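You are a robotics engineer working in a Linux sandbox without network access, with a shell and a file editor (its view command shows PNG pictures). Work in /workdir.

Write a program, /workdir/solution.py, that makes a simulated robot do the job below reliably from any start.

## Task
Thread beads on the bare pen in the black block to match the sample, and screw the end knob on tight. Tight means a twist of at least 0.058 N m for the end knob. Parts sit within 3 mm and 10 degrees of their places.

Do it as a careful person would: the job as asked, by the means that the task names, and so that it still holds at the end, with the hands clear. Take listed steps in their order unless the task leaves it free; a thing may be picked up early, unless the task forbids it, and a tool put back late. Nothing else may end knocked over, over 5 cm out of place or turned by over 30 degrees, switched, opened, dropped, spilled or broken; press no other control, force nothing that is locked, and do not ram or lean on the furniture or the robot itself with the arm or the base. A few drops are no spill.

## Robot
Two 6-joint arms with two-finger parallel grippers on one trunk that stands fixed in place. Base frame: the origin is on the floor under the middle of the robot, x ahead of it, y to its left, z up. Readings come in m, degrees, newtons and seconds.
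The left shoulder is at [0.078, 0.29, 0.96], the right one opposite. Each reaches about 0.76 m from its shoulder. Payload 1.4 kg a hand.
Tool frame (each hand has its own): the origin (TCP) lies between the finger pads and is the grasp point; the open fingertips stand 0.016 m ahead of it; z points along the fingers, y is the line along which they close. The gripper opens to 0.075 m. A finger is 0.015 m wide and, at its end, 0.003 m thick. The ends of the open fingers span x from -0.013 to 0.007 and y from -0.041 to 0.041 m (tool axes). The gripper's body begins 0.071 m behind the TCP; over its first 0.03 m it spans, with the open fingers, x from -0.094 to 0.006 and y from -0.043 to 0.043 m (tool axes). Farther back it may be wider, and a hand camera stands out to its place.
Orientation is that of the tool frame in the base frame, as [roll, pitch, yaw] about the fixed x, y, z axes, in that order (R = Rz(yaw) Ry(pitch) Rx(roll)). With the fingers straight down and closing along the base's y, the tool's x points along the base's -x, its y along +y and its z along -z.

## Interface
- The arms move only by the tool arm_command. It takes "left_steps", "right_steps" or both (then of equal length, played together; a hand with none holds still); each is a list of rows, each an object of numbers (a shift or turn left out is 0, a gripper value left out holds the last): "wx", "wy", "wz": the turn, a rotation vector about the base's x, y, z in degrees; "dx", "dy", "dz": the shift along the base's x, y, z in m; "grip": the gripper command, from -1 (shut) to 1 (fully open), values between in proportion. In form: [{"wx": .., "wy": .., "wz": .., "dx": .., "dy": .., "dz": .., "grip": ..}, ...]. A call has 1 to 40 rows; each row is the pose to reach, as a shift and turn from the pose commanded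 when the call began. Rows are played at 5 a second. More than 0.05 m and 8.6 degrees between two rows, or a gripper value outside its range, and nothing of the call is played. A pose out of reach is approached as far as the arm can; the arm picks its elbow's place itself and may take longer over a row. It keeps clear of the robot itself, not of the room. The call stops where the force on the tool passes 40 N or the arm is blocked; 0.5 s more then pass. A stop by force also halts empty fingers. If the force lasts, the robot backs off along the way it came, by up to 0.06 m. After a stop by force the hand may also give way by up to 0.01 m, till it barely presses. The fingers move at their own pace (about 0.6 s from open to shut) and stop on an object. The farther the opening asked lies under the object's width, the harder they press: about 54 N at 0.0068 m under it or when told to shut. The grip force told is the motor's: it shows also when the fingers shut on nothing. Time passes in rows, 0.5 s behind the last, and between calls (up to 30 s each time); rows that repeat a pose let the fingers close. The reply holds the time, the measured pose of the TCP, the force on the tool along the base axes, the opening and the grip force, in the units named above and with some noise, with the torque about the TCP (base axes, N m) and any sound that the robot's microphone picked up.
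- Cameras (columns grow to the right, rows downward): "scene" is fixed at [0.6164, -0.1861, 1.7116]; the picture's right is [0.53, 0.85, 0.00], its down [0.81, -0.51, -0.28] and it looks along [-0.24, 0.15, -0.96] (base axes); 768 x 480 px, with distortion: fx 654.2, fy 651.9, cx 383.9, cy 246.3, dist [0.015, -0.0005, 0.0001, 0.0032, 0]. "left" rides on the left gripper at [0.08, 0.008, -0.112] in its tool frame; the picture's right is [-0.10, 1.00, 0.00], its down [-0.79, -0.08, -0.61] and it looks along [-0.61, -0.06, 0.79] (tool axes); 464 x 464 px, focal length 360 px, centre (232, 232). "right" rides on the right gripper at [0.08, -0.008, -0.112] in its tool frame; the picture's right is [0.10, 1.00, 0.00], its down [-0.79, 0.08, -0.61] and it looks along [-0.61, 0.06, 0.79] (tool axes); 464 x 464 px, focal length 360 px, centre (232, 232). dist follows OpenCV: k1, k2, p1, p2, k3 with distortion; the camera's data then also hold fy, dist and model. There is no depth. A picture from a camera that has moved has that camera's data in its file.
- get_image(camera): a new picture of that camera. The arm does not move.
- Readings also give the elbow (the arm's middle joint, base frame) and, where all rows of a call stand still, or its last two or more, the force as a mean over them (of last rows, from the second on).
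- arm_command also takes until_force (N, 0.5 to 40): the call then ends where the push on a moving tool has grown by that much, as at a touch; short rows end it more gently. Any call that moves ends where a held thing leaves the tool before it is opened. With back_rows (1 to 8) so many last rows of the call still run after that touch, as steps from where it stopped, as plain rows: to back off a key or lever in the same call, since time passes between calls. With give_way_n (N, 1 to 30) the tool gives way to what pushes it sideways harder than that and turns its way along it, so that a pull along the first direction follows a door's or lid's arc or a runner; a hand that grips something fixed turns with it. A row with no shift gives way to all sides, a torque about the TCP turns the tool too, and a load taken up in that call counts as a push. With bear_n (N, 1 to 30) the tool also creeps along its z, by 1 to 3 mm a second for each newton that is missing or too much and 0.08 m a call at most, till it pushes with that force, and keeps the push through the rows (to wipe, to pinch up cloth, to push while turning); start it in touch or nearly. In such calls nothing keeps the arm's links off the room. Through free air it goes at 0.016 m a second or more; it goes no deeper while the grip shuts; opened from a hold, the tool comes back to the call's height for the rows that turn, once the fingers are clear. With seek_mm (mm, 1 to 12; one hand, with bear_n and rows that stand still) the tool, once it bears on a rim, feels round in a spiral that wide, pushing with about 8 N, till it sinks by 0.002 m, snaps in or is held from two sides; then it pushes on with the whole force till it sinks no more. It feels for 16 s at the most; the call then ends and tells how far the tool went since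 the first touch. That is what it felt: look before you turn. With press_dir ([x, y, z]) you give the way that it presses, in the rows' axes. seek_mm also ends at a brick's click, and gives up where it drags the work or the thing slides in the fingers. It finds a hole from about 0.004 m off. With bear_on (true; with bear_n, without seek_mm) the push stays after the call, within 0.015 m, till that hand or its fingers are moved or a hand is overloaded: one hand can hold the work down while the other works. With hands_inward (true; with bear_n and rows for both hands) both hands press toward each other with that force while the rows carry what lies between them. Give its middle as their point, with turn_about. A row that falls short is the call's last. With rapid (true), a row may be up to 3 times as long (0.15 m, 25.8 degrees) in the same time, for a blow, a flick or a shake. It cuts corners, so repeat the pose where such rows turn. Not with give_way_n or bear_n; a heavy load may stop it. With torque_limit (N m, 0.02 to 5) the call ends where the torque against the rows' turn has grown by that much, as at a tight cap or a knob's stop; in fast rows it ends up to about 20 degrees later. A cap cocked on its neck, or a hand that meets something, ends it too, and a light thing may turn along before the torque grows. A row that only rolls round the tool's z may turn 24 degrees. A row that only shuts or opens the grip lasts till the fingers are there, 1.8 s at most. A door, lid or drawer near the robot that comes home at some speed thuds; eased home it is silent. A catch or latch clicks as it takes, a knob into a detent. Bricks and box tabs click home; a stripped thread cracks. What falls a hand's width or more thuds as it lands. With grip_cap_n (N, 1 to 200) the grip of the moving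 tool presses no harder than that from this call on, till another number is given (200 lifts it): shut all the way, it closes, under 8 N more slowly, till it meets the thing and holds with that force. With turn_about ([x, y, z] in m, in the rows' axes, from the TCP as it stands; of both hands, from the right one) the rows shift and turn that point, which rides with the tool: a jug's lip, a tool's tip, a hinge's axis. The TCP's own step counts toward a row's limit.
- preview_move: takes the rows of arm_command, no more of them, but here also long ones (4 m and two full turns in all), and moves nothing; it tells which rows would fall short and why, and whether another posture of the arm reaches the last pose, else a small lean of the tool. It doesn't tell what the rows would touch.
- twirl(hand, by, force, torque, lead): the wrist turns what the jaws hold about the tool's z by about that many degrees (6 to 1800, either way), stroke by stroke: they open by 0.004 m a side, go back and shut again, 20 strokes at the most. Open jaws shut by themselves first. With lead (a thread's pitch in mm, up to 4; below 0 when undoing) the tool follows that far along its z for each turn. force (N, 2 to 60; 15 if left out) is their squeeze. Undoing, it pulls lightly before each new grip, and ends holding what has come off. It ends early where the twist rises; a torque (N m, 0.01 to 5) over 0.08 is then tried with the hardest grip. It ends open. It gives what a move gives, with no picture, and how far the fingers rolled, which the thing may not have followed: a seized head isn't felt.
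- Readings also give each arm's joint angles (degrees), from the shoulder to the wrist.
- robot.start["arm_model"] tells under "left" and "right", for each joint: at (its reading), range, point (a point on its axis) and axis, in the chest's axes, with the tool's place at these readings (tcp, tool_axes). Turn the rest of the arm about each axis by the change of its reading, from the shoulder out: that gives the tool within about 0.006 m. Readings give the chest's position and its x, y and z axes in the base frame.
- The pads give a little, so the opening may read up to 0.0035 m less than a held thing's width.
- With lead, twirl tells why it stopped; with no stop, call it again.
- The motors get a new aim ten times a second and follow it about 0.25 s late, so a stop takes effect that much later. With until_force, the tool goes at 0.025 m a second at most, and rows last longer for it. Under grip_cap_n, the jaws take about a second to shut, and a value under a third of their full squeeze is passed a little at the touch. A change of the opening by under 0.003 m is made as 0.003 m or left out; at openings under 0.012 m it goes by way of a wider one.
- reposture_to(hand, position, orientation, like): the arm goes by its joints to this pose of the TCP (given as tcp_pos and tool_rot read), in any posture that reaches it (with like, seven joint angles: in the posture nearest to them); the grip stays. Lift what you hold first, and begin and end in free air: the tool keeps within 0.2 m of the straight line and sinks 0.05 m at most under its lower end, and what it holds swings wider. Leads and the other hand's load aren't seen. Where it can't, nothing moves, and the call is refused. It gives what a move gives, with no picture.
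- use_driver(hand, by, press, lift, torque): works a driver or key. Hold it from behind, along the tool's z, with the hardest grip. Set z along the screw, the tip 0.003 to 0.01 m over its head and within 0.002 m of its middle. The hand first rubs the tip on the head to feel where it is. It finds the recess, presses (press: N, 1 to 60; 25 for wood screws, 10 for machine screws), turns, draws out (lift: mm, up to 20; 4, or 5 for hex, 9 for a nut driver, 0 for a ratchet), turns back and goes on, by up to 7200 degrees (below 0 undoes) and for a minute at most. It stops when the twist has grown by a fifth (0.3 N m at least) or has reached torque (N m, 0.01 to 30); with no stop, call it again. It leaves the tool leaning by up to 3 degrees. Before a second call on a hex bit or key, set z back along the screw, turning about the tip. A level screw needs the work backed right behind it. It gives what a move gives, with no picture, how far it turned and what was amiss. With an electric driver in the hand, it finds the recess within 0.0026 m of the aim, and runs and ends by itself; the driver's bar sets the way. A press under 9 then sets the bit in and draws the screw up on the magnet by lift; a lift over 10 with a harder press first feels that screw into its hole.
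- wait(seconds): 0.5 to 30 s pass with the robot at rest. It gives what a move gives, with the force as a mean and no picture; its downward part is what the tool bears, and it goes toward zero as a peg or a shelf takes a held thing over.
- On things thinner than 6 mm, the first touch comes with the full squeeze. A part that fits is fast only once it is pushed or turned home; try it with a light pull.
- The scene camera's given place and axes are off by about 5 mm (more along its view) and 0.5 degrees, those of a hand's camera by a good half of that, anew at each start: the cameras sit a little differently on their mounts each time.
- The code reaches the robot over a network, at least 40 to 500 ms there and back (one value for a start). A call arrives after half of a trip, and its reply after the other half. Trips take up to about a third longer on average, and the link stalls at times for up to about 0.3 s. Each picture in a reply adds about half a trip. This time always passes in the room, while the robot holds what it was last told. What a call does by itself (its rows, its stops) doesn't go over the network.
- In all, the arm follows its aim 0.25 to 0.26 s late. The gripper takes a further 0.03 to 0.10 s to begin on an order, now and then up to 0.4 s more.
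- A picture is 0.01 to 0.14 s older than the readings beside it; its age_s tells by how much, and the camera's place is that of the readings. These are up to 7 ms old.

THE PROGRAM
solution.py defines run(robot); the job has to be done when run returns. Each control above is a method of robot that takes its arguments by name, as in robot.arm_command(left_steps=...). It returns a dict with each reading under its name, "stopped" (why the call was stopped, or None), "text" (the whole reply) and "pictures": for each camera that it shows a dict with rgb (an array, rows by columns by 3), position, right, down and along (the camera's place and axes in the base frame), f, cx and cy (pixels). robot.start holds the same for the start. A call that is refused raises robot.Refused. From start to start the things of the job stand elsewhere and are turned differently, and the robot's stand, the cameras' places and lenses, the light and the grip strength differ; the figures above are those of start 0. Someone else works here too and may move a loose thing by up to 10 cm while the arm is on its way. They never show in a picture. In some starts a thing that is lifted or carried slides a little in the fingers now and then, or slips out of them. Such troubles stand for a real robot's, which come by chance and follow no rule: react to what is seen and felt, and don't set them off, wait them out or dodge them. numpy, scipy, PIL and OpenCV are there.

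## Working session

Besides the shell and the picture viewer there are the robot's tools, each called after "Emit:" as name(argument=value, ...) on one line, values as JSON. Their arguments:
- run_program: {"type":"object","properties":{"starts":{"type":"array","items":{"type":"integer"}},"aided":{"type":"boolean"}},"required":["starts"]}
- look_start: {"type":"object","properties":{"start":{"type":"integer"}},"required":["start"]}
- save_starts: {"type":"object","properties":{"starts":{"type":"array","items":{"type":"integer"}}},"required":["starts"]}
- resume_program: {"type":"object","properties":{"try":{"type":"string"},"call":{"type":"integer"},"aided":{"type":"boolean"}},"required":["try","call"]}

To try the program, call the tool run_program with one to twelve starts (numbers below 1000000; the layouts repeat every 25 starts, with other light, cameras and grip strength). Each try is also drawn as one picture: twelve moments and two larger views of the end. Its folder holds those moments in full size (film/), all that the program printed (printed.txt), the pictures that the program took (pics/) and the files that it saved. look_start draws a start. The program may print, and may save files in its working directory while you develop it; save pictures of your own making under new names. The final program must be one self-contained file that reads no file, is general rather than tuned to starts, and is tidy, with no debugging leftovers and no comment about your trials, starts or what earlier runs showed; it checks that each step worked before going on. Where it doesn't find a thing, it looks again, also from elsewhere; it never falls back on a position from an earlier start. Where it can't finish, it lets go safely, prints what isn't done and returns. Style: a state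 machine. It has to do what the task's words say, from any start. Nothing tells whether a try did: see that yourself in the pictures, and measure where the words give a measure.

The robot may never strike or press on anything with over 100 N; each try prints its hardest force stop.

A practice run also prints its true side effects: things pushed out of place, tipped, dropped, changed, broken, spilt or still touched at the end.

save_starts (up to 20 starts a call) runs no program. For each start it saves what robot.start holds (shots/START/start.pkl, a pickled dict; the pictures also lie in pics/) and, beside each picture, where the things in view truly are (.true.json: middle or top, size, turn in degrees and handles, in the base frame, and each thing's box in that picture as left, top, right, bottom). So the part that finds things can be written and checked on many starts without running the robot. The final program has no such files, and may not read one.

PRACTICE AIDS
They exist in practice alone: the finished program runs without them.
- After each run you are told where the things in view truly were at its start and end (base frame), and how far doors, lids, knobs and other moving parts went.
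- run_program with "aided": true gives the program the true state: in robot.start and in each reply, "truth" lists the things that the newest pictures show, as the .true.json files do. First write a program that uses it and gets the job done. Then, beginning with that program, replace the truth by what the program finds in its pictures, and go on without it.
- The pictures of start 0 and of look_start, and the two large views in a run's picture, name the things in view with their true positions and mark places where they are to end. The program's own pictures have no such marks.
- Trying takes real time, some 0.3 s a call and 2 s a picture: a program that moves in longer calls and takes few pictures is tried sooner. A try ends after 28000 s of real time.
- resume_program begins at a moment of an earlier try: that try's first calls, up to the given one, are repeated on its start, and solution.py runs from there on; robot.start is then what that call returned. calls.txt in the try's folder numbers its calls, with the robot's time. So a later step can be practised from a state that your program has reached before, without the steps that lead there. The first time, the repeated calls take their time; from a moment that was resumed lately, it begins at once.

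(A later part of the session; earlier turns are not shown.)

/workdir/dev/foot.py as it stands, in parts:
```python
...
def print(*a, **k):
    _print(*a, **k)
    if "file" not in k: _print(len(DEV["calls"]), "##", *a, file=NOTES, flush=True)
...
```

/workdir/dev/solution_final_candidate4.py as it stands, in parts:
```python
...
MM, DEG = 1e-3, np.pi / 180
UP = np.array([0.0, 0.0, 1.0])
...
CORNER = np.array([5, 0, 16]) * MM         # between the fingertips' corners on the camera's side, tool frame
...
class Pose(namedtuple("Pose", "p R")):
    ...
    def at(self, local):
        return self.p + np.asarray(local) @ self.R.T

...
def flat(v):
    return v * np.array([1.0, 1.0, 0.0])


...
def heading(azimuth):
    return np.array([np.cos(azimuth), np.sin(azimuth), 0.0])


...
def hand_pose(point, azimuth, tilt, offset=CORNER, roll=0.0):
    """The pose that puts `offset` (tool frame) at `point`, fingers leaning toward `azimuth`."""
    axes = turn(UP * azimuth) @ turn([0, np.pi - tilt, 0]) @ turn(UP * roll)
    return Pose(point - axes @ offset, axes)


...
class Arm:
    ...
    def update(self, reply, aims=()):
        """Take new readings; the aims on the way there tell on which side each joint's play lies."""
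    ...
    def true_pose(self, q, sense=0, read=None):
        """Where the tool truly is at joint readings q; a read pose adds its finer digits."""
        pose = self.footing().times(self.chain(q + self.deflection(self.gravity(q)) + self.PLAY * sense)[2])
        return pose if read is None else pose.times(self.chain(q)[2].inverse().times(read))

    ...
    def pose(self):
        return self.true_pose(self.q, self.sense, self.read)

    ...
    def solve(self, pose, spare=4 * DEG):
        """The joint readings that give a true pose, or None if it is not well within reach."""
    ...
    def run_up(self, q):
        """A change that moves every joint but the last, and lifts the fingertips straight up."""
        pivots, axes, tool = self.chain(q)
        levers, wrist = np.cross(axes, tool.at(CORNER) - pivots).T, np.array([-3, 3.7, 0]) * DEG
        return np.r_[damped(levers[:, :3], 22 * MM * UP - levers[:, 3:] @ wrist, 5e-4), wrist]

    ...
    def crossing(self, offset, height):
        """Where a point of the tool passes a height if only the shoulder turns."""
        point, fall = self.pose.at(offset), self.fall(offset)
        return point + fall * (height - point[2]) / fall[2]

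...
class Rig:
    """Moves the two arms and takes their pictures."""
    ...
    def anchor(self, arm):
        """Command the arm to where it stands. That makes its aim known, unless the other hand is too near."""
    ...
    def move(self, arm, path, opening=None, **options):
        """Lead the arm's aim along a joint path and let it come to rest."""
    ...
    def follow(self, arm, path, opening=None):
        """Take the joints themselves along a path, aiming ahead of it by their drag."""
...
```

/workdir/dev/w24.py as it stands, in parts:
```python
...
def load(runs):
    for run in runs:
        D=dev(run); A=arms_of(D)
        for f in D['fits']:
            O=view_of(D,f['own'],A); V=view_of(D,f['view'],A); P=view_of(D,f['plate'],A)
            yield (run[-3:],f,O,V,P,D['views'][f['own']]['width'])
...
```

```bash
cd /workdir; cat src/b_arm.py; cat src/f_ground.py
```

```text
# ---------------------------------------------------------------- arms

# Balls (x, y, z, radius) that cover the hand, in the tool frame. A finger's y counts from its pad,
# and the camera's balls are given in its own frame.
FINGER_BALLS = np.array([[3, 1.5, 14, 2], [-5, 1.5, 14, 2], [1, 3, 4, 3.5], [-9, 3, 4, 3.5],
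                         [0, 5, -8, 5], [-15, 5, -8, 5], [-2, 8, -24, 8], [-23, 8, -24, 8],
                         [-7, 14, -50, 14], [-38, 14, -50, 14], [1, 15, -36, 4], [1, 21, -48, 4]]) * MM
BODY_BALLS = np.array([*product((-9, -32, -56, -79), (-28, 0, 28), [-86], [18]), (-44, 0, -130, 35),
                       (-44, 0, -175, 35), (20, 0, -135, 10), (50, 0, -127, 10)]) * MM
CAMERA_BALLS = np.array([*product((-10.5, 10.5), (-10.5, 10.5), (-22, -3), [3]), (0, 0, -12, 13)]) * MM
FINGER_END = np.array([*product((-6, 5.5), (0, 2), [16.5]), *product((-21, 2.5), (0, 8.5), [-4])]) * MM
FINGERS = 2 * len(FINGER_BALLS)
HAND = FINGERS + len(BODY_BALLS) + len(CAMERA_BALLS)
GAZE = np.array([-0.375, 0, 0.927])        # the middle of a hand camera's free view, tool frame


class Arm:
    """One arm: its kinematics, its calibration and its latest readings."""

    JOINTS = [0, 1, 3, 4, 5, 6]
    SQUARE = np.array([0, 0, 90, 90, 90, 0]) * DEG       # upper arm up, forearm level, hand down
    STRAIGHT = 15 * DEG                                  # the elbow of the stretched arm
    DRAG = np.array([0.3, 0.63, 0.6, 0.42, 0.35, 0.42]) * DEG       # a joint trails its aim by this
    PLAY = -np.array([0.17, 0.03, 0.01, 0.02, 0.07, 0.04]) * DEG    # and a link its motor by this
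    STIFFNESS = np.array([80, 80, 80, 40, 25, 25])                  # of the motors, N m per radian
    # Calibration: joint offsets, sag per N m, base shift, base tilt, camera turn.
    EXPECTED = np.r_[np.zeros(6), np.array([0, 0.06, 0, 0.4, 1, 1]) * DEG, np.zeros(8)]
    SPREAD = np.r_[np.array([1, 1, 1, 3, 3, 3, 0.001, 0.06, 0.04, 0.15, 0.4, 0.5]) * DEG,
                   np.array([15, 8, 8]) * MM, np.array([0.5, 1, 0.3, 0.3, 0.3]) * DEG]

    def __init__(self, name, start):
        model, chest = start["arm_model"][name], np.array(start["chest position"])
        self.name = name
        self.inward = -1 if name == "left" else 1
        self.rest = np.radians(model["at"])[self.JOINTS]
        self.limits = np.radians(model["range"])[self.JOINTS]
        self.pivots = np.array(model["point"])[self.JOINTS] + chest
        self.axes = unit(np.array(model["axis"])[self.JOINTS])
        self.tool = Pose(model["tcp"] + chest, turn(turn_between(np.eye(3), np.transpose(model["tool_axes"]))))
        pivots, _, tool = self.chain(self.SQUARE)
        wrist = np.r_[pivots[5, :2], pivots[4, 2]]
        self.base = pivots[0]
        self.links = np.diff(np.vstack([pivots[:4], wrist])[:, [2, 0]], axis=0) @ [1, 1j]
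        self.wrist = tool.local(wrist)
        self.errors = self.EXPECTED.copy()
        self.q, self.sense = self.rest, np.zeros(6)
        self.update(start)
        self.aim, self.landed = self.q, False
        self.adrift = True                                 # whether the aim is only roughly known
        self.table_colour = None
        self.given_mount = self.read.inverse().times(given_camera(start["pictures"][name]))
        self.tips = self.given_mount.local(CORNER)         # the fingertips, in the camera's frame

    def update(self, reply, aims=()):
        """Take new readings; the aims on the way there tell on which side each joint's play lies."""
        axes = Rotation.from_euler("xyz", reply[self.name + "_tool_rot"], degrees=True).as_matrix()
        self.read = Pose(np.array(reply[self.name + "_tcp_pos"]), axes)
        self.width = reply[self.name + "_gripper_width"]
        q = self.joints(self.read)
        if q is None or q[2] < self.STRAIGHT + 5 * DEG:
            q = np.radians(reply[self.name + "_joint angles"])[self.JOINTS]
        for aim, slack in [(aim, 2 * self.DRAG) for aim in aims] + [(q, 0)]:
            dragged = np.clip(self.q, aim - slack, aim + slack)
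            self.q, self.sense = dragged, np.clip(self.sense + (dragged - self.q) / (0.17 * DEG), -1, 1)

    def chain(self, q):
        """The joints' pivots and axes and the tool's pose at joint angles q."""
        frame, pivots, axes = Pose(np.zeros(3), np.eye(3)), [], []
        for pivot, axis, angle in zip(self.pivots, self.axes, q - self.rest):
            pivots.append(frame.at(pivot))
            axes.append(frame.R @ axis)
            step = turn(axis * angle)
            frame = frame.times(Pose(pivot - step @ pivot, step))
        return np.array(pivots), np.array(axes), frame.times(self.tool)

    def joints(self, pose):
        """The joint angles of a read pose, or None if the arm cannot stretch to it."""
        wrist = pose.at(self.wrist) - self.base
        yaw = azimuth_of(wrist)
        axes = turn(-UP * yaw) @ pose.R * [-1, 1, -1]
        pitch, swing, roll = Rotation.from_matrix(axes).as_euler("YXZ")
        shoulder, upper, fore, drop = self.links        # in the arm's plane: up + i * outward
        reach = wrist[2] + 1j * norm(wrist[:2]) - shoulder - drop * np.exp(1j * pitch)
        bend = (abs(reach) ** 2 - abs(upper) ** 2 - abs(fore) ** 2) / (2 * abs(upper) * abs(fore))
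        if abs(bend) > 1:
            return None
        elbow = np.arccos(bend) - np.angle(fore / upper)
        lift = np.angle(reach / (upper + fore * np.exp(1j * elbow)))
        angles = [self.inward * yaw, lift, elbow, pitch - lift - elbow, -self.inward * swing, -self.inward * roll]
        return self.SQUARE + wrap(np.array(angles))

    def gravity(self, q):
        """The weight's torque on each joint."""
        pivots, axes, tool = self.chain(q)
        centres = np.array([(pivots[1] + pivots[2]) / 2, (pivots[2] + pivots[3]) / 2,
                            pivots[4], pivots[5], tool.at([-0.04, 0, -0.1])])
        weights = np.triu(np.tile([13.7, 9.8, 4.4, 3.9, 6.9], (6, 1)), -1)
        return np.einsum("jk,jki,ji->j", weights, np.cross(UP, centres - pivots[:, None]), axes)

    def deflection(self, load):
        return self.errors[:6] + self.errors[6:12] * load

    def footing(self):
        tilt = turn(np.r_[self.errors[15:17], 0])
        return Pose(self.base - tilt @ self.base + self.errors[12:15], tilt)

    def mount(self):
        """The camera's true pose in the tool frame."""
        axes = turn(self.errors[17:20]) @ self.given_mount.R
        return Pose(CORNER - axes @ self.tips, axes)

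    def true_pose(self, q, sense=0, read=None):
        """Where the tool truly is at joint readings q; a read pose adds its finer digits."""
        pose = self.footing().times(self.chain(q + self.deflection(self.gravity(q)) + self.PLAY * sense)[2])
        return pose if read is None else pose.times(self.chain(q)[2].inverse().times(read))

    @property
    def pose(self):
        return self.true_pose(self.q, self.sense, self.read)

    def twists(self, view):
        """How each calibration error shifts (rows 0-2) and turns (rows 3-5) a view's camera."""
        pivots, axes, _ = self.chain(view.q)
        eye = view.camera.p
        joints = np.c_[np.cross(axes, eye - pivots), axes].T
        tilt = np.r_[-skew(eye - self.base), np.eye(3)][:, :2]
        mount = np.r_[-skew(eye - view.tool.at(CORNER)), np.eye(3)] @ view.tool.R
        return np.c_[joints, joints * self.gravity(view.q), np.eye(6, 3), tilt, mount]

    def solve(self, pose, spare=4 * DEG):
        """The joint readings that give a true pose, or None if it is not well within reach."""
        q = self.joints(self.footing().inverse().times(pose))
        if q is None:
            return None
        q = q - self.deflection(self.gravity(q))
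        inside = np.all((q > self.limits[:, 0] + spare) & (q < self.limits[:, 1] - spare))
        return q if inside and q[2] > self.STRAIGHT + 5 * DEG + spare else None

    def change(self, shift):
        """The change of the joints that shifts the tool a little."""
        start, q = self.chain(self.q)[2], self.q
        for _ in range(3):
            pivots, axes, tool = self.chain(q)
            miss = np.r_[start.p + shift - tool.p, turn_between(tool.R, start.R)]
            q = q + damped(np.c_[np.cross(axes, tool.p - pivots), axes].T, miss, 2e-4)
        return q - self.q

    def push(self, force):
        """How far the aim has to lead the joints for the tool to push with a force."""
        pivots, axes, tool = self.chain(self.q)
        return np.cross(axes, tool.p - pivots) @ force / self.STIFFNESS

    def run_up(self, q):
        """A change that moves every joint but the last, and lifts the fingertips straight up."""
        pivots, axes, tool = self.chain(q)
        levers, wrist = np.cross(axes, tool.at(CORNER) - pivots).T, np.array([-3, 3.7, 0]) * DEG
        return np.r_[damped(levers[:, :3], 22 * MM * UP - levers[:, 3:] @ wrist, 5e-4), wrist]

    def fall(self, offset):
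        """How a point of the tool moves per radian of the shoulder."""
        return (self.true_pose(self.q + 0.01 * np.eye(6)[1]).at(offset) - self.true_pose(self.q).at(offset)) / 0.01

    def crossing(self, offset, height):
        """Where a point of the tool passes a height if only the shoulder turns."""
        point, fall = self.pose.at(offset), self.fall(offset)
        return point + fall * (height - point[2]) / fall[2]

    def balls(self, q, width):
        """Balls (x, y, z, radius) that cover the arm, the fingers first."""
        pivots, axes, tool = self.chain(q + self.deflection(self.gravity(q)))
        finger = FINGER_BALLS + [0, width / 2, 0, 0]
        camera = np.c_[self.given_mount.at(CAMERA_BALLS[:, :3]), CAMERA_BALLS[:, 3]]
        hand = np.vstack([finger, finger * [1, -1, 1, 1], BODY_BALLS, camera])
        centres = np.vstack([tool.at(hand[:, :3]), tool.at(self.wrist) - 0.07 * axes[4],
                             np.linspace(pivots[3], pivots[2], 7), np.linspace(pivots[2], pivots[1], 6)[1:]])
        return np.c_[self.footing().at(centres), np.r_[hand[:, 3], np.full(len(centres) - len(hand), 0.04)]]

    def bearing(self, point):
        return azimuth_of(point - self.base)

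    def distance(self, point):
        return norm(flat(point - self.base))

    def home(self, bearing=-5 * DEG):
        """A high pose near the shoulder; bearings count toward the other arm."""
        azimuth = bearing * self.inward
        return hand_pose(flat(self.base) + 0.22 * heading(azimuth) + (CRUISE + 0.06) * UP, azimuth, 15 * DEG)

    def perch(self, bearing):
        """A pose so high that the other arm can work under it."""
        azimuth = bearing * self.inward
        return hand_pose(flat(self.base) + 0.38 * heading(azimuth) + (TABLE + 0.56) * UP, azimuth, 70 * DEG)

    def facing(self, target, azimuth, tilt, distance):
        """A pose whose camera sees a target from a distance, just past the fingertips."""
        return hand_pose(target, azimuth, tilt, offset=self.given_mount.p + distance * GAZE)


def given_camera(picture):
    return Pose(np.array(picture["position"]), np.c_[picture["right"], picture["down"], picture["along"]])


# ---------------------------------------------------------------- obstacles

class Ground:
    """What stands on the table: the columns that no view saw through to its green."""

    CELL, ORIGIN, SIZE = 4 * MM, np.array([-0.2, -0.9]), (300, 450)
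    TRUNK = np.array([[0.162, 0.45, 0.8, 0.865], [0.06, 0.15, 0, 2]])    # plate and mast: front, side, bottom, top
    LEVELS = np.array([2, 36, 56, 90, 130, 175]) * MM           # heights that are tested
    TOPS = np.array([17, 50, 90, 130, 175, 300, np.inf]) * MM   # of what is left there; then the walls
    WALL_MARGIN = 12 * MM                                       # a wall may stand short of the green's edge

    def __init__(self):
        self.cells = np.dstack(np.indices(self.SIZE)) * self.CELL + self.ORIGIN
        self.trunk, self.distances = self.TRUNK, None
        self.clear()

    def clear(self):
        self.free = np.zeros((len(self.LEVELS), *self.SIZE), bool)
        self.wood = np.zeros(self.SIZE)     # the views' votes for a board

    def over(self, height):
        return np.dstack([self.cells, np.full(self.SIZE, TABLE + height)])

    def index(self, points):
        cells = np.rint((points[:, :2] - self.ORIGIN) / self.CELL).astype(int)
        return tuple(np.clip(cells, 0, np.subtract(self.SIZE, 1)).T)

    def carve(self, views, arms):
        """Add what some views show."""
        self.trunk = self.TRUNK + np.mean([arm.errors[[12, 13, 14, 14]] for arm in arms], axis=0) * [1, 0, 1, 1]
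        for view in views:
            self.free |= [sample(view.table, view.project(self.over(height))) > 0.9 for height in self.LEVELS]
            self.wood += sample(2 * view.mask(WOOD) - 1, view.project(self.over(BOARD)))
        top = cv2.morphologyEx(np.uint8(self.free[0]), cv2.MORPH_OPEN, np.ones((7, 7)))
        _, labels, stats, _ = cv2.connectedComponentsWithStats(top)
        corners = np.argwhere(labels == 1 + stats[1:, 4].argmax())
        stand = np.vstack([(arm.base[:2] + 0.13 * heading(a)[:2] - self.ORIGIN) / self.CELL
                           for arm in arms for a in np.arange(8) * np.pi / 4])
        self.top, self.room_mask = self.hull(corners), self.hull(np.vstack([corners, stand]))
        inner = (cv2.erode(self.top, np.ones((7, 7))) > 0) & (self.cells[..., 0] > self.trunk[0, 0] + 0.02)
        self.solid = ~np.logical_or.accumulate(self.free) & inner
        for level in self.solid[1:]:
            level[:] = cv2.morphologyEx(np.uint8(level), cv2.MORPH_OPEN, np.ones((5, 5)))

    def forget(self, pens, parts):
        """Take out the pens above their blocks and the loose parts; balls stand for them instead."""
        boards = cv2.dilate(np.uint8(self.wood > 0), np.ones((3, 3))) > 0
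        for place in pens:
            self.solid[2:, norm(self.cells - place[:2]) < 0.1] = False
        for part in parts:
            self.solid[0, (norm(self.cells - part.place[:2]) < part.kind.radius + 12 * MM) & ~boards] = False

    def hull(self, cells):
        outline = cv2.convexHull(np.int32(cells[:, ::-1]))
        return cv2.fillConvexPoly(np.zeros(self.SIZE, np.uint8), outline, 1)

    def measure(self):
        """Work out each cell's distance from what stands up to each level; it is negative inside."""
        def reach(region):
            return np.maximum(cv2.distanceTransform(np.uint8(region), cv2.DIST_L2, 5) - 0.5, 0) * self.CELL

        self.distances = np.dstack([reach(~layer) - reach(layer) for layer in (*self.solid, self.room_mask == 0)])
        self.distances[..., -1] -= self.WALL_MARGIN

    def clearances(self, balls):
        """The room between each ball (columns) and what stands up to each level (rows)."""
        beside = sample(self.distances, (balls[None, :, 1::-1] - self.ORIGIN[::-1]) / self.CELL)[0].T
        above = balls[:, 2] - TABLE - self.TOPS[:, None]
        inside = np.minimum(np.maximum(beside, above), 0)
        return np.hypot(np.maximum(beside, 0), np.maximum(above, 0)) + inside - balls[:, 3]

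    def room(self, balls, others=(), lowest=0):
        """The least room between an arm's balls and the obstacles, `others` among them.

        The fingers may reach below level `lowest`.
        """
        hand, body = balls[:HAND], balls[FINGERS:]
        beyond_faces = np.c_[hand[:, 0], abs(hand[:, 1]), hand[:, 2], hand[:, 2]] - self.trunk[:, None]
        outside = np.maximum(beyond_faces * [1, 1, -1, 1], 0)
        least = min(np.min(norm(outside) - hand[:, 3]) - 16 * MM, np.min(body[:, 2] - body[:, 3]) - TABLE)
        if self.distances is None:
            return least
        room = self.clearances(balls)
        room[-1, HAND + 4:] = np.inf
        room[:lowest, :FINGERS] = np.inf
        return min(least, room.min(), gap_between(balls, np.array(others)) if len(others) else np.inf)

    def bare(self, place):
        """Whether there is green all round a place, well inside its outline, which includes the table's side."""
        ring = np.array([heading(angle) for angle in np.arange(12) * np.pi / 6])
        near, far = [self.index(place + radius * ring) for radius in (25 * MM, 55 * MM)]
        return self.free[0][near].all() and self.top[far].all()

    def shows(self, eye, point, others):
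        """Whether nothing higher than a board stands between a camera and a point."""
        line = np.c_[np.linspace(point, eye, 12)[2:], np.full(10, 5 * MM)]
        return self.clearances(line)[1:].min() > 0 and gap_between(line, np.array(others)) > 0
```

```bash
cd /workdir; cat > solution.py <<'E'
def run(robot):
    s = robot.start
    print(s.get("text"))
    for k in ("left_tcp_pos", "left_tool_rot", "left_contact_force", "left_ft_torque", "left_joint angles"):
        print(k, s.get(k))
    robot.get_image(camera="scene"); robot.get_image(camera="left")
E
```

```text
(no output)
```

Emit:
resume_program(try="070_start3003", call=278)

```text
start 3003: the program ran to its end; ended at 702 s after 2 calls; force stops 1, the hardest at 40 N; side effects: none; picture: runs/071_start3003/film.png
truly, at the start (base frame, m): gold spacer bead middle [0.586, -0.136, 0.744], turned -146.0 degrees; purple round bead middle [0.538, 0.203, 0.747], turned 83.0 degrees; white faceted bead middle [0.439, -0.036, 0.745], turned 118.0 degrees; pink melon bead middle [0.443, 0.07, 0.748], turned 35.0 degrees; teal round bead middle [0.41, 0.029, 0.747], turned 28.0 degrees; gold spacer bead middle [0.489, -0.034, 0.744], turned 12.0 degrees; end knob middle [0.525, 0.027, 0.748], turned -166.0 degrees; pin board middle [0.416, 0.19, 0.747], turned -45.0 degrees; bare pen middle [0.531, 0.121, 0.822], turned -45.0 degrees; yellow round bead middle [0.472, 0.245, 0.757], turned -45.0 degrees; pen block middle [0.531, 0.121, 0.764], turned -45.0 degrees; sample stand middle [0.475, 0.35, 0.823], turned -49.0 degrees; pin board middle [0.6, 0.006, 0.747], turned -45.0 degrees; blue faceted bead middle [0.619, 0.025, 0.755], turned -45.0 degrees
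truly, at the end (base frame, m): gold spacer bead middle [0.586, -0.136, 0.744], turned -146.0 degrees; pink melon bead middle [0.528, 0.121, 0.86], turned 5.0 degrees; teal round bead middle [0.528, 0.121, 0.876], turned 7.0 degrees; pin board middle [0.6, 0.006, 0.747], turned -45.0 degrees; pen block middle [0.531, 0.121, 0.764], turned -45.0 degrees; bare pen middle [0.53, 0.121, 0.822], turned -45.0 degrees; pin board middle [0.416, 0.19, 0.747], turned -45.0 degrees
clock: 701.6
left_tcp_pos: [0.5789, -0.1471, 0.7777]
left_tool_rot: [-177.7, 53.6, 142.2]
left_contact_force: [4.5, -3.9, -0.2]
left_ft_torque: [0.01, 0.02, -0.03]
left_gripper_width: 0.035
left_grasp_force: 0.1
left_joint angles: [40.6, 75.4, 0.0, 44.7, 6.3, 89.9, 1.7]
left_elbow: [0.2689, 0.121, 1.0269]
right_tcp_pos: [0.4317, -0.239, 1.3198]
right_tool_rot: [-175.7, 71.5, -166.5]
right_contact_force: [-0.2, 0.7, 0.2]
right_ft_torque: [-0.04, -0.03, 0.03]
right_gripper_width: 0.075
right_grasp_force: 0.0
right_joint angles: [9.9, 1.9, 0.0, 43.9, 62.6, 90.9, -1.1]
right_elbow: [0.0879, -0.295, 1.224]
left joints allow a turn about the tool's z of: [120.0, -110.0]
chest position: [0.0001, 0.0001, 0.9599]
chest axes: [[1.0, 0.0, 0.0], [0.0, 1.0, 0.0], [0.0, 0.0, 1.0]]
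stops so far: 1, the hardest at 40 N
stopped in row 4 (left hand): the force on the tool passed its limit at 40 N (the readings are from after the stop); the commanded pose is now the measured one
left_tcp_pos [0.5789, -0.1471, 0.7777]
left_tool_rot [-177.7, 53.6, 142.2]
left_contact_force [4.5, -3.9, -0.2]
left_ft_torque [0.01, 0.02, -0.03]
left_joint angles [40.6, 75.4, 0.0, 44.7, 6.3, 89.9, 1.7]
```

Emit:
resume_program(try="070_start3003", call=277)

```text
start 3003: the program ran to its end; ended at 701 s after 2 calls; force stops 0; side effects: none; picture: runs/072_start3003/film.png
truly, at the start (base frame, m): gold spacer bead middle [0.586, -0.136, 0.744], turned -146.0 degrees; purple round bead middle [0.538, 0.203, 0.747], turned 83.0 degrees; white faceted bead middle [0.439, -0.036, 0.745], turned 118.0 degrees; pink melon bead middle [0.443, 0.07, 0.748], turned 35.0 degrees; teal round bead middle [0.41, 0.029, 0.747], turned 28.0 degrees; gold spacer bead middle [0.489, -0.034, 0.744], turned 12.0 degrees; end knob middle [0.525, 0.027, 0.748], turned -166.0 degrees; pin board middle [0.416, 0.19, 0.747], turned -45.0 degrees; bare pen middle [0.531, 0.121, 0.822], turned -45.0 degrees; yellow round bead middle [0.472, 0.245, 0.757], turned -45.0 degrees; pen block middle [0.531, 0.121, 0.764], turned -45.0 degrees; sample stand middle [0.475, 0.35, 0.823], turned -49.0 degrees; pin board middle [0.6, 0.006, 0.747], turned -45.0 degrees; blue faceted bead middle [0.619, 0.025, 0.755], turned -45.0 degrees
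truly, at the end (base frame, m): gold spacer bead middle [0.586, -0.136, 0.744], turned -146.0 degrees; pink melon bead middle [0.528, 0.121, 0.86], turned 5.0 degrees; teal round bead middle [0.528, 0.121, 0.876], turned 7.0 degrees; pin board middle [0.6, 0.006, 0.747], turned -45.0 degrees; pen block middle [0.531, 0.121, 0.764], turned -45.0 degrees; bare pen middle [0.53, 0.121, 0.822], turned -45.0 degrees; pin board middle [0.416, 0.19, 0.747], turned -45.0 degrees
clock: 700.3
left_tcp_pos: [0.5797, -0.1468, 0.7824]
left_tool_rot: [-177.3, 53.2, 142.3]
left_contact_force: [-5.3, 3.9, 2.1]
left_ft_torque: [0.01, -0.04, 0.01]
left_gripper_width: 0.035
left_grasp_force: 0.1
left_joint angles: [40.4, 75.4, 0.0, 43.3, 8.1, 89.5, 1.6]
left_elbow: [0.2699, 0.121, 1.0269]
right_tcp_pos: [0.4317, -0.2396, 1.3198]
right_tool_rot: [-175.7, 71.5, -166.7]
right_contact_force: [-0.2, 0.8, -1.5]
right_ft_torque: [-0.05, -0.09, 0.08]
right_gripper_width: 0.075
right_grasp_force: 0.0
right_joint angles: [9.8, 1.9, 0.0, 43.9, 62.7, 91.0, -1.1]
right_elbow: [0.0879, -0.295, 1.224]
left joints allow a turn about the tool's z of: [120.0, -110.0]
chest position: [0.0001, 0.0001, 0.9599]
chest axes: [[1.0, 0.0, 0.0], [0.0, 1.0, 0.0], [0.0, 0.0, 1.0]]
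left_tcp_pos [0.5797, -0.1468, 0.7824]
left_tool_rot [-177.3, 53.2, 142.3]
left_contact_force [-5.3, 3.9, 2.1]
left_ft_torque [0.01, -0.04, 0.01]
left_joint angles [40.4, 75.4, 0.0, 43.3, 8.1, 89.5, 1.6]
```

```bash
cd /workdir; ls runs/071_start3003/pics runs/071_start3003/film; sed -n 1,101p src/a_head.py
```

```text
runs/071_start3003/film:
00_0s.png
01_27s.png
02_56s.png
03_89s.png
04_117s.png
05_162s.png
06_231s.png
07_295s.png
08_368s.png
09_465s.png
10_613s.png
11_702s.png

runs/071_start3003/pics:
325_scene.json
325_scene.png
326_left.json
326_left.png
"""Thread beads on the bare pen to match the sample, and screw the end knob on tight.

Both hand cameras first survey the table, which also calibrates the arms. Each part is then
picked under its hand's camera and lined up over the rod while the other hand watches from the
side. The knob is screwed on by swinging the hand about the rod until the wrist feels it tight.

Lengths are in metres and angles in radians. A "read" pose is what the motors report; every
other pose is a true one, in a frame whose table top lies at TABLE.
"""
from collections import Counter, namedtuple
from itertools import product

import cv2
import numpy as np
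from scipy.spatial.transform import Rotation

MM, DEG = 1e-3, np.pi / 180
UP = np.array([0.0, 0.0, 1.0])
TABLE = 0.74
CRUISE = TABLE + 0.21                      # fingertip height that clears the pen and the sample
BOARD, BLOCK = 10 * MM, 48 * MM            # the heights of a pin board and of a pen's block
COLLAR, TIP = TABLE + 80 * MM, TABLE + 158 * MM    # where the pen's rod begins and ends
ROD = 1.5 * MM                             # its radius
TIGHT = 0.058                              # N m
OPEN, AJAR = 75 * MM, 34 * MM              # gripper openings
CORNER = np.array([5, 0, 16]) * MM         # between the fingertips' corners on the camera's side, tool frame
HEEL = np.array([-6, 0, 16]) * MM          # and between their other corners
NAIL = np.array([-1, 3.5, 12]) * MM        # on the back of a shut fingertip


class Trouble(Exception):
    """A step did not work out."""


# ---------------------------------------------------------------- geometry

class Pose(namedtuple("Pose", "p R")):
    """A position and its axes (columns)."""

    def at(self, local):
        return self.p + np.asarray(local) @ self.R.T

    def local(self, point):
        return (np.asarray(point) - self.p) @ self.R

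    def moved(self, shift):
        return Pose(self.p + shift, self.R)

    def times(self, other):
        return Pose(self.at(other.p), self.R @ other.R)

    def inverse(self):
        return Pose(-self.p @ self.R, self.R.T)


def norm(v):
    return np.linalg.norm(v, axis=-1)


def unit(v):
    return v / np.linalg.norm(v, axis=-1, keepdims=True)


def flat(v):
    return v * np.array([1.0, 1.0, 0.0])


def wrap(angle, period=2 * np.pi):
    return (angle + period / 2) % period - period / 2


def skew(v):
    return np.array([[0, -v[2], v[1]], [v[2], 0, -v[0]], [-v[1], v[0], 0]])


def turn(vector):
    return cv2.Rodrigues(np.asarray(vector, float))[0]


def turn_between(start, end):
    return Rotation.from_matrix(end @ start.T).as_rotvec()


def damped(matrix, wanted, damping):
    return np.linalg.solve(matrix.T @ matrix + damping * np.eye(matrix.shape[1]), matrix.T @ wanted)


def heading(azimuth):
    return np.array([np.cos(azimuth), np.sin(azimuth), 0.0])


def azimuth_of(v):
    return np.arctan2(v[1], v[0])


def hand_pose(point, azimuth, tilt, offset=CORNER, roll=0.0):
    """The pose that puts `offset` (tool frame) at `point`, fingers leaning toward `azimuth`."""
    axes = turn(UP * azimuth) @ turn([0, np.pi - tilt, 0]) @ turn(UP * roll)
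    return Pose(point - axes @ offset, axes)
```

```bash
cd /workdir; cp dev/solution_final_candidate4.py solution.py; python - <<'E'
import cv2,numpy as np,glob
a=[cv2.imread(glob.glob(f'runs/{r}_start3003/pics/*_left.png')[0]) for r in ('072','071')]
b=[cv2.imread(glob.glob(f'runs/{r}_start3003/pics/*_scene.png')[0]) for r in ('072','071')]
b=[cv2.resize(x,(464,290)) for x in b]
cv2.imwrite('dev/a.png',np.vstack([np.hstack(a),np.hstack(b)]))
E
```

```text
(no output)
```

View /workdir/dev/a.png

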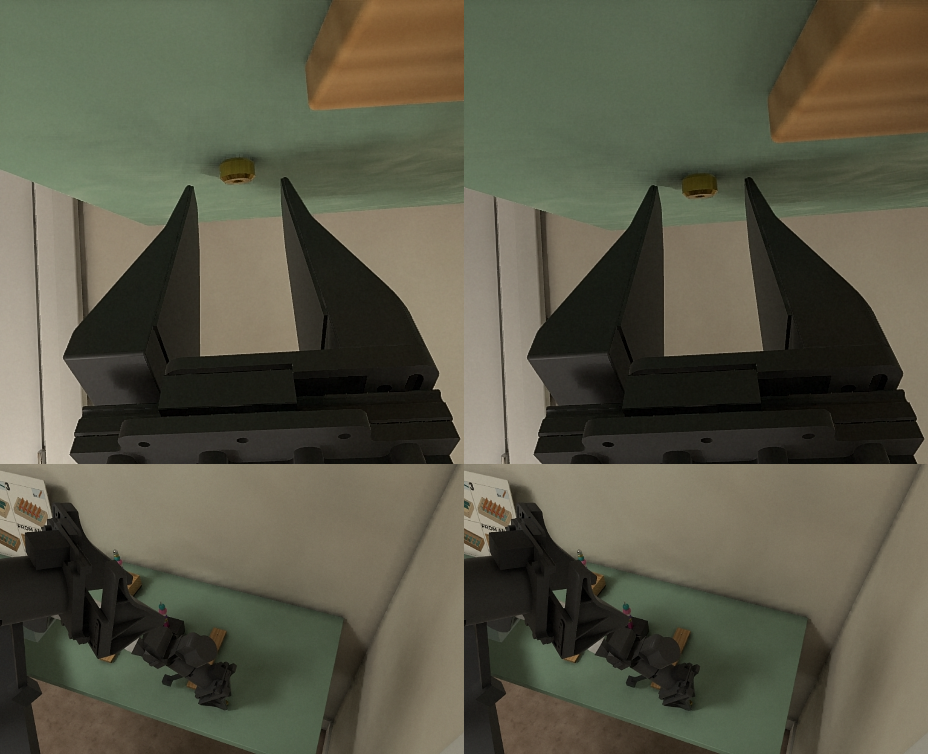

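Emit:
save_starts(starts=[3003])

```text
shots/3003: start.pkl, pics/000_scene.true.json, pics/000_right.true.json, pics/000_left.true.json
```

```bash
cd /workdir; cp dev/solution_final_candidate4.py solution.py; cat >> solution.py <<'E'


def run(robot):
    import pickle
    now = robot.start
    first = pickle.load(open("/workdir/shots/3003/start.pkl", "rb"))
    class Proxy:
        start = first
        def __getattr__(self, name):
            def call(**kw):
                reply = getattr(robot, name)(**kw)
                if name == "arm_command":
                    print("   ", len(kw["left_steps"]), reply["left_tcp_pos"], reply["left_contact_force"], reply["left_joint angles"], reply["stopped"])
                return reply
            return call
    rig = Rig(Proxy())
    for arm in rig.arms:
        arm.update(now)
    arm = rig.arms[0]
    q0 = arm.q.copy()
    print("run_up", arm.run_up(q0) / DEG)
    arm.aim = q0 - np.sign(arm.run_up(q0)) * arm.DRAG
    high = q0 - np.eye(6)[1] * 5 * DEG
    rig.move(arm, [high])
    rig.anchor(arm)
    for elbow in (0, 0, -2, -4, -6, 2, 4):
        aim = high + np.array([0, -elbow / 2, elbow, -elbow / 2, 0, 0]) * DEG
        up = arm.run_up(aim)
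        print("elbow", elbow, up / DEG)
        for k in range(3):
            try:
                rig.move(arm, [aim + part * up for part in (1, 1, 2 / 3, 1 / 3, 0)])
            except Trouble as t:
                print(t)
                rig.anchor(arm)
E
```

```text
(no output)
```

Emit:
resume_program(try="070_start3003", call=277)

```text
start 3003: the program ran to its end; ended at 752 s after 23 calls; force stops 0; side effects: none; picture: runs/074_start3003/film.png
truly, at the start (base frame, m): gold spacer bead middle [0.586, -0.136, 0.744], turned -146.0 degrees; purple round bead middle [0.538, 0.203, 0.747], turned 83.0 degrees; white faceted bead middle [0.439, -0.036, 0.745], turned 118.0 degrees; pink melon bead middle [0.443, 0.07, 0.748], turned 35.0 degrees; teal round bead middle [0.41, 0.029, 0.747], turned 28.0 degrees; gold spacer bead middle [0.489, -0.034, 0.744], turned 12.0 degrees; end knob middle [0.525, 0.027, 0.748], turned -166.0 degrees; pin board middle [0.416, 0.19, 0.747], turned -45.0 degrees; bare pen middle [0.531, 0.121, 0.822], turned -45.0 degrees; yellow round bead middle [0.472, 0.245, 0.757], turned -45.0 degrees; pen block middle [0.531, 0.121, 0.764], turned -45.0 degrees; sample stand middle [0.475, 0.35, 0.823], turned -49.0 degrees; pin board middle [0.6, 0.006, 0.747], turned -45.0 degrees; blue faceted bead middle [0.619, 0.025, 0.755], turned -45.0 degrees
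truly, at the end (base frame, m): gold spacer bead middle [0.586, -0.136, 0.744], turned -146.0 degrees; pink melon bead middle [0.528, 0.121, 0.86], turned 5.0 degrees; teal round bead middle [0.528, 0.121, 0.876], turned 7.0 degrees; pin board middle [0.6, 0.006, 0.747], turned -45.0 degrees; blue faceted bead middle [0.619, 0.025, 0.755], turned -45.0 degrees; pen block middle [0.531, 0.121, 0.764], turned -45.0 degrees; pin board middle [0.416, 0.19, 0.747], turned -45.0 degrees
    3.7         0.        ]
    9 [0.5907, -0.1583, 0.8558] [-6.9, 5.1, 0.1] [40.7, 68.9, 0.0, 44.3, 6.9, 89.9, 1.6] None
    8 [0.5904, -0.1574, 0.8517] [-6.3, 4.8, -0.3] [40.6, 69.3, 0.0, 44.1, 7.2, 89.7, 1.6] None
    8 [0.589, -0.1589, 0.8525] [-8.9, 6.4, 0.8] [40.8, 69.2, 0.0, 44.1, 7.2, 89.7, 1.6] None
elbow 0 [ 0.95005292 -3.99070069  4.69612865 -3.          3.7         0.        ]
    8 [0.5898, -0.1571, 0.8508] [-8.2, 6.3, 1.5] [40.7, 69.1, 0.0, 44.6, 6.9, 90.1, 1.6] None
    8 [0.5893, -0.1581, 0.8511] [-10.9, 8.6, 0.5] [40.8, 69.3, 0.0, 43.9, 7.6, 90.1, 1.6] None
    8 [0.5897, -0.1586, 0.8544] [-7.1, 6.0, 1.3] [40.8, 68.9, 0.0, 44.6, 6.6, 90.1, 1.6] None
elbow -2 [ 0.94708247 -4.06834543  4.83103004 -3.          3.7         0.        ]
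    8 [0.5912, -0.1592, 0.8527] [-7.7, 6.8, 0.3] [40.8, 70.2, 0.0, 41.7, 8.8, 90.3, 1.7] None
    8 [0.5923, -0.1603, 0.8539] [-7.4, 5.8, 1.2] [40.8, 70.2, 0.0, 42.0, 7.9, 89.9, 1.6] None
    8 [0.591, -0.1588, 0.8533] [-8.1, 5.8, 0.4] [40.8, 70.1, 0.0, 41.9, 8.8, 90.1, 1.6] None
elbow -4 [ 0.94433228 -4.15180095  4.97489747 -3.          3.7         0.        ]
    8 [0.5932, -0.1612, 0.8532] [2.7, -3.4, 0.1] [40.7, 71.0, 0.0, 40.4, 8.9, 89.8, 1.6] None
    8 [0.5935, -0.1601, 0.854] [-8.5, 6.6, 1.0] [40.7, 70.9, 0.0, 40.3, 9.3, 90.3, 1.7] None
    8 [0.5927, -0.1615, 0.8541] [5.8, -5.6, 0.3] [40.8, 71.1, 0.0, 40.0, 9.4, 89.9, 1.7] None
elbow -6 [ 0.94179965 -4.2415343   5.1285017  -3.          3.7         0.        ]
    11 [0.5942, -0.1625, 0.8518] [-3.5, 3.8, 1.1] [40.8, 72.2, 0.0, 38.0, 10.3, 90.1, 1.7] None
    12 [0.5946, -0.1615, 0.8527] [-3.7, 2.5, 1.1] [40.7, 72.0, 0.0, 38.3, 10.3, 89.9, 1.7] None
    12 [0.5955, -0.162, 0.8503] [-11.3, 9.8, 0.3] [40.7, 72.9, 0.0, 36.8, 10.9, 90.1, 1.6] None
elbow 2 [ 0.95324661 -3.91844577  4.56949749 -3.          3.7         0.        ]
    11 [0.588, -0.1568, 0.8542] [-8.2, 5.9, 1.4] [40.8, 67.8, 0.0, 46.7, 5.6, 90.0, 1.7] None
    8 [0.5896, -0.1569, 0.8566] [-4.2, 2.2, 1.2] [40.7, 68.1, 0.0, 45.6, 6.4, 90.0, 1.6] None
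    8 [0.5884, -0.1558, 0.8531] [-6.9, 5.0, 0.8] [40.7, 68.0, 0.0, 46.2, 6.2, 90.0, 1.6] None
elbow 4 [ 0.95666679 -3.85120113  4.4505079  -3.          3.7         0.        ]
    9 [0.5856, -0.1552, 0.8497] [0.2, 0.1, 0.2] [40.8, 67.6, 0.0, 47.6, 5.5, 89.9, 1.6] None
    8 [0.586, -0.1546, 0.8528] [-7.3, 5.7, 1.5] [40.7, 67.2, 0.0, 48.0, 5.4, 89.9, 1.6] None
    8 [0.5867, -0.1552, 0.8549] [-9.3, 7.0, 1.4] [40.7, 67.0, 0.0, 48.2, 5.0, 89.9, 1.6] None
```

```bash
cd /workdir; cp dev/solution_final_candidate4.py solution.py; cat >> solution.py <<'E'


def run(robot):
    import pickle
    now = robot.start
    first = pickle.load(open("/workdir/shots/3003/start.pkl", "rb"))
    class Proxy:
        start = first
        def __getattr__(self, name):
            return getattr(robot, name)
    rig = Rig(Proxy())
    for arm in rig.arms:
        arm.update(now)
    arm = rig.arms[0]
    q0 = arm.q.copy()
    arm.aim = q0 - np.sign(arm.run_up(q0)) * arm.DRAG
    rig.move(arm, [q0 - np.eye(6)[1] * 15 * DEG])
    rig.anchor(arm)
    az = -38 * DEG
    for distance, tilt in ((0.66, 53), (0.56, 40), (0.45, 36), (0.33, 30)):
        aim = arm.solve(hand_pose(flat(arm.base) + distance * heading(az) + 0.95 * UP, az, tilt * DEG), 0)
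        if aim is None:
            print("none"); continue
        rig.follow(arm, [aim])
        up = arm.run_up(aim)
        aim = aim - np.sign(up) * arm.DRAG
        for pre in (0, 1, 1.5, 2):
            rig.move(arm, [aim + part * up for part in (1, 1, 2 / 3, 1 / 3, 0)])
            z0, zs = arm.pose.at(CORNER), []
            drag = (0.3 + 1.15 * arm.distance(arm.pose.p)) * DEG
            start = aim - np.eye(6)[1] * pre * drag
            for f in (0, 0.25, 0.5, 0.75, 1):
                rig.move(arm, [start + f * (aim + up - start)])
                zs.append((arm.pose.at(CORNER) - z0)[2] * 1e3)
            for f in (2 / 3, 1 / 3, 0):
                rig.move(arm, [aim + f * up])
                zs.append((arm.pose.at(CORNER) - z0)[2] * 1e3)
            print(distance, pre, np.round(zs, 1))
E
```

```text
(no output)
```

Emit:
resume_program(try="070_start3003", call=277)

```text
start 3003: the program ran to its end; ended at 884 s after 150 calls; force stops 0; side effects: none; picture: runs/075_start3003/film.png
truly, at the start (base frame, m): gold spacer bead middle [0.586, -0.136, 0.744], turned -146.0 degrees; purple round bead middle [0.538, 0.203, 0.747], turned 83.0 degrees; white faceted bead middle [0.439, -0.036, 0.745], turned 118.0 degrees; pink melon bead middle [0.443, 0.07, 0.748], turned 35.0 degrees; teal round bead middle [0.41, 0.029, 0.747], turned 28.0 degrees; gold spacer bead middle [0.489, -0.034, 0.744], turned 12.0 degrees; end knob middle [0.525, 0.027, 0.748], turned -166.0 degrees; pin board middle [0.416, 0.19, 0.747], turned -45.0 degrees; bare pen middle [0.531, 0.121, 0.822], turned -45.0 degrees; yellow round bead middle [0.472, 0.245, 0.757], turned -45.0 degrees; pen block middle [0.531, 0.121, 0.764], turned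 -45.0 degrees; sample stand middle [0.475, 0.35, 0.823], turned -49.0 degrees; pin board middle [0.6, 0.006, 0.747], turned -45.0 degrees; blue faceted bead middle [0.619, 0.025, 0.755], turned -45.0 degrees
truly, at the end (base frame, m): gold spacer bead middle [0.586, -0.136, 0.744], turned -146.0 degrees; purple round bead middle [0.529, 0.121, 0.835], turned 42.0 degrees; white faceted bead middle [0.528, 0.121, 0.847], turned 126.0 degrees; pink melon bead middle [0.528, 0.121, 0.86], turned 5.0 degrees; teal round bead middle [0.528, 0.121, 0.876], turned 7.0 degrees; gold spacer bead middle [0.529, 0.121, 0.824], turned -11.0 degrees; end knob middle [0.525, 0.027, 0.748], turned -166.0 degrees; pin board middle [0.416, 0.19, 0.747], turned -45.0 degrees; bare pen middle [0.53, 0.121, 0.822], turned -45.0 degrees; pen block middle [0.531, 0.121, 0.764], turned -45.0 degrees; sample stand middle [0.475, 0.35, 0.823], turned -49.0 degrees; sliding lid middle [0.215, 0.373, 0.749], turned 45.0 degrees; pin board middle [0.6, 0.006, 0.747], turned -45.0 degrees; blue faceted bead middle [0.619, 0.025, 0.755], turned -45.0 degrees
0.66 0 [ -0.5  -0.7 -11.8 -11.1  -6.   -5.4   1.7  -6.4]
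0.66 1 [ 4.3 -1.  -2.3 -1.7  1.7  2.4  4.2  0.3]
0.66 1.5 [ 0.  -0.5 -4.6 -4.2 -2.1 -4.8  2.5 -6.7]
0.66 2 [-1.7 -0.3 -0.5 -0.5  0.4 -0.9  3.4 -0.6]
0.56 0 [-0.   0.7 -0.9  1.   7.9  6.2  7.2  1.1]
0.56 1 [0.3 1.  0.5 4.  7.9 5.7 8.9 1.5]
0.56 1.5 [ 1.3  1.2  1.1  4.   6.5  7.9  6.2 -0.9]
0.56 2 [ 2.9  3.9  4.2  5.8  6.7  5.   6.8 -2.8]
0.45 0 [-0.   0.8  4.3 10.2 15.9 15.   6.3  0.4]
0.45 1 [ 1.2  3.4  7.6 11.2 15.5 14.6  7.3  0.1]
0.45 1.5 [ 0.9  2.6  9.6 12.9 15.3 14.9  7.2  0.4]
0.45 2 [ 2.2  4.1 10.  13.6 16.1 14.3  7.8  0.3]
0.33 0 [-0.   0.8 10.9 15.3 21.1 14.   6.8 -1.1]
0.33 1 [ 0.8  5.8 12.5 16.2 21.3 15.6  7.6  0. ]
0.33 1.5 [ 1.   6.4 13.9 17.5 22.2 16.   7.3 -0.2]
0.33 2 [ 1.6  9.5 13.8 17.  21.3 14.9  6.9 -0.4]
```

```bash
cd /workdir; cp dev/solution_final_candidate4.py solution.py; cat >> solution.py <<'E'


def run(robot):
    import pickle
    now = robot.start
    first = pickle.load(open("/workdir/shots/3003/start.pkl", "rb"))
    class Proxy:
        start = first
        def __getattr__(self, name):
            return getattr(robot, name)
    rig = Rig(Proxy())
    for arm in rig.arms:
        arm.update(now)
    arm = rig.arms[0]
    q0 = arm.q.copy()
    arm.aim = q0 - np.sign(arm.run_up(q0)) * arm.DRAG
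    rig.move(arm, [q0 - np.eye(6)[1] * 15 * DEG])
    rig.anchor(arm)
    az = -38 * DEG
    np.set_printoptions(suppress=True, linewidth=200)
    for distance, tilt in ((0.69, 53), (0.66, 53), (0.61, 45), (0.56, 40), (0.5, 36)):
        aim = arm.solve(hand_pose(flat(arm.base) + distance * heading(az) + 0.93 * UP, az, tilt * DEG), 0)
        if aim is None:
            print("none"); continue
        rig.follow(arm, [aim])
        up = arm.run_up(aim)
        want = arm.true_pose(aim).at(CORNER)
        aim = aim - np.sign(up) * arm.DRAG
        for k in (0, 1):
            slack = k * np.eye(6)[1] * np.interp(distance, [0.45, 0.7], [0, 3.5 * DEG])
            ends = []
            for _ in range(8):
                rig.move(arm, [arm.aim - slack] * k + [aim + up - slack] + [aim + part * up for part in (1, 2 / 3, 1 / 3, 0)])
                ends.append(np.r_[(arm.crossing(CORNER, want[2]) - want)[:2], (arm.pose.at(CORNER) - want)[2]] * 1e3)
            z0, zs = arm.pose.at(CORNER), []
            start = aim - slack
            for f in (0, 0.25, 0.5, 0.75, 1):
                rig.move(arm, [start + f * up])
                zs.append((arm.pose.at(CORNER) - z0)[2] * 1e3)
            rig.move(arm, [aim + part * up for part in (1, 2 / 3, 1 / 3, 0)])
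            print(distance, k, "elbow %.0f" % (aim[2] / DEG), "mean", np.round(np.mean(ends, 0), 1), "std", np.round(np.std(ends, 0), 1), "way", np.round(zs, 1))
E
```

```text
(no output)
```

Emit:
resume_program(try="070_start3003", call=277)

```text
start 3003: the program ran to its end; ended at 910 s after 118 calls; force stops 0; side effects: none; picture: runs/076_start3003/film.png
truly, at the start (base frame, m): gold spacer bead middle [0.586, -0.136, 0.744], turned -146.0 degrees; purple round bead middle [0.538, 0.203, 0.747], turned 83.0 degrees; white faceted bead middle [0.439, -0.036, 0.745], turned 118.0 degrees; pink melon bead middle [0.443, 0.07, 0.748], turned 35.0 degrees; teal round bead middle [0.41, 0.029, 0.747], turned 28.0 degrees; gold spacer bead middle [0.489, -0.034, 0.744], turned 12.0 degrees; end knob middle [0.525, 0.027, 0.748], turned -166.0 degrees; pin board middle [0.416, 0.19, 0.747], turned -45.0 degrees; bare pen middle [0.531, 0.121, 0.822], turned -45.0 degrees; yellow round bead middle [0.472, 0.245, 0.757], turned -45.0 degrees; pen block middle [0.531, 0.121, 0.764], turned -45.0 degrees; sample stand middle [0.475, 0.35, 0.823], turned -49.0 degrees; pin board middle [0.6, 0.006, 0.747], turned -45.0 degrees; blue faceted bead middle [0.619, 0.025, 0.755], turned -45.0 degrees
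truly, at the end (base frame, m): gold spacer bead middle [0.586, -0.136, 0.744], turned -146.0 degrees; purple round bead middle [0.529, 0.121, 0.835], turned 42.0 degrees; white faceted bead middle [0.528, 0.121, 0.847], turned 126.0 degrees; pink melon bead middle [0.528, 0.121, 0.86], turned 5.0 degrees; teal round bead middle [0.528, 0.121, 0.876], turned 7.0 degrees; gold spacer bead middle [0.529, 0.121, 0.824], turned -11.0 degrees; end knob middle [0.525, 0.027, 0.748], turned -166.0 degrees; bare pen middle [0.53, 0.121, 0.822], turned -45.0 degrees; pen block middle [0.531, 0.121, 0.764], turned -45.0 degrees; pin board middle [0.6, 0.006, 0.747], turned -45.0 degrees; blue faceted bead middle [0.619, 0.025, 0.755], turned -45.0 degrees; pin board middle [0.416, 0.19, 0.747], turned -45.0 degrees; sample stand middle [0.475, 0.35, 0.823], turned -49.0 degrees
none
0.66 0 elbow 48 mean [0.7 0.1 4.7] std [0.2 0.4 1.7] way [ 0.2 -2.4 -2.6 -3.1  1.7]
0.66 1 elbow 48 mean [-0.2 -0.5  2.5] std [0.7 0.6 1.3] way [ 6.5 19.7 26.2 32.4 35. ]
0.61 0 elbow 56 mean [ 0.9 -0.5  5. ] std [0.6 0.7 1.1] way [-0.1  1.4 -5.8 -2.9  1.1]
0.61 1 elbow 56 mean [0.4 0.1 2.1] std [0.4 0.5 1.2] way [ 3.9 16.  19.9 23.9 32.7]
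0.56 0 elbow 68 mean [ 0.4 -0.7  3. ] std [0.4 0.3 0.9] way [-0.   0.9 -4.5  1.5  9.1]
0.56 1 elbow 68 mean [-0.1 -0.3  1.4] std [0.6 0.4 0.5] way [ 4.2  6.7 12.  18.3 24.8]
0.5 0 elbow 83 mean [ 0.2 -0.7  0.6] std [0.4 0.6 0.5] way [-0.   0.4 -0.1  7.1 11.9]
0.5 1 elbow 83 mean [-0.3  0.   0.6] std [0.3 0.5 0.5] way [ 3.6  3.2  8.3 12.7 18.8]
```

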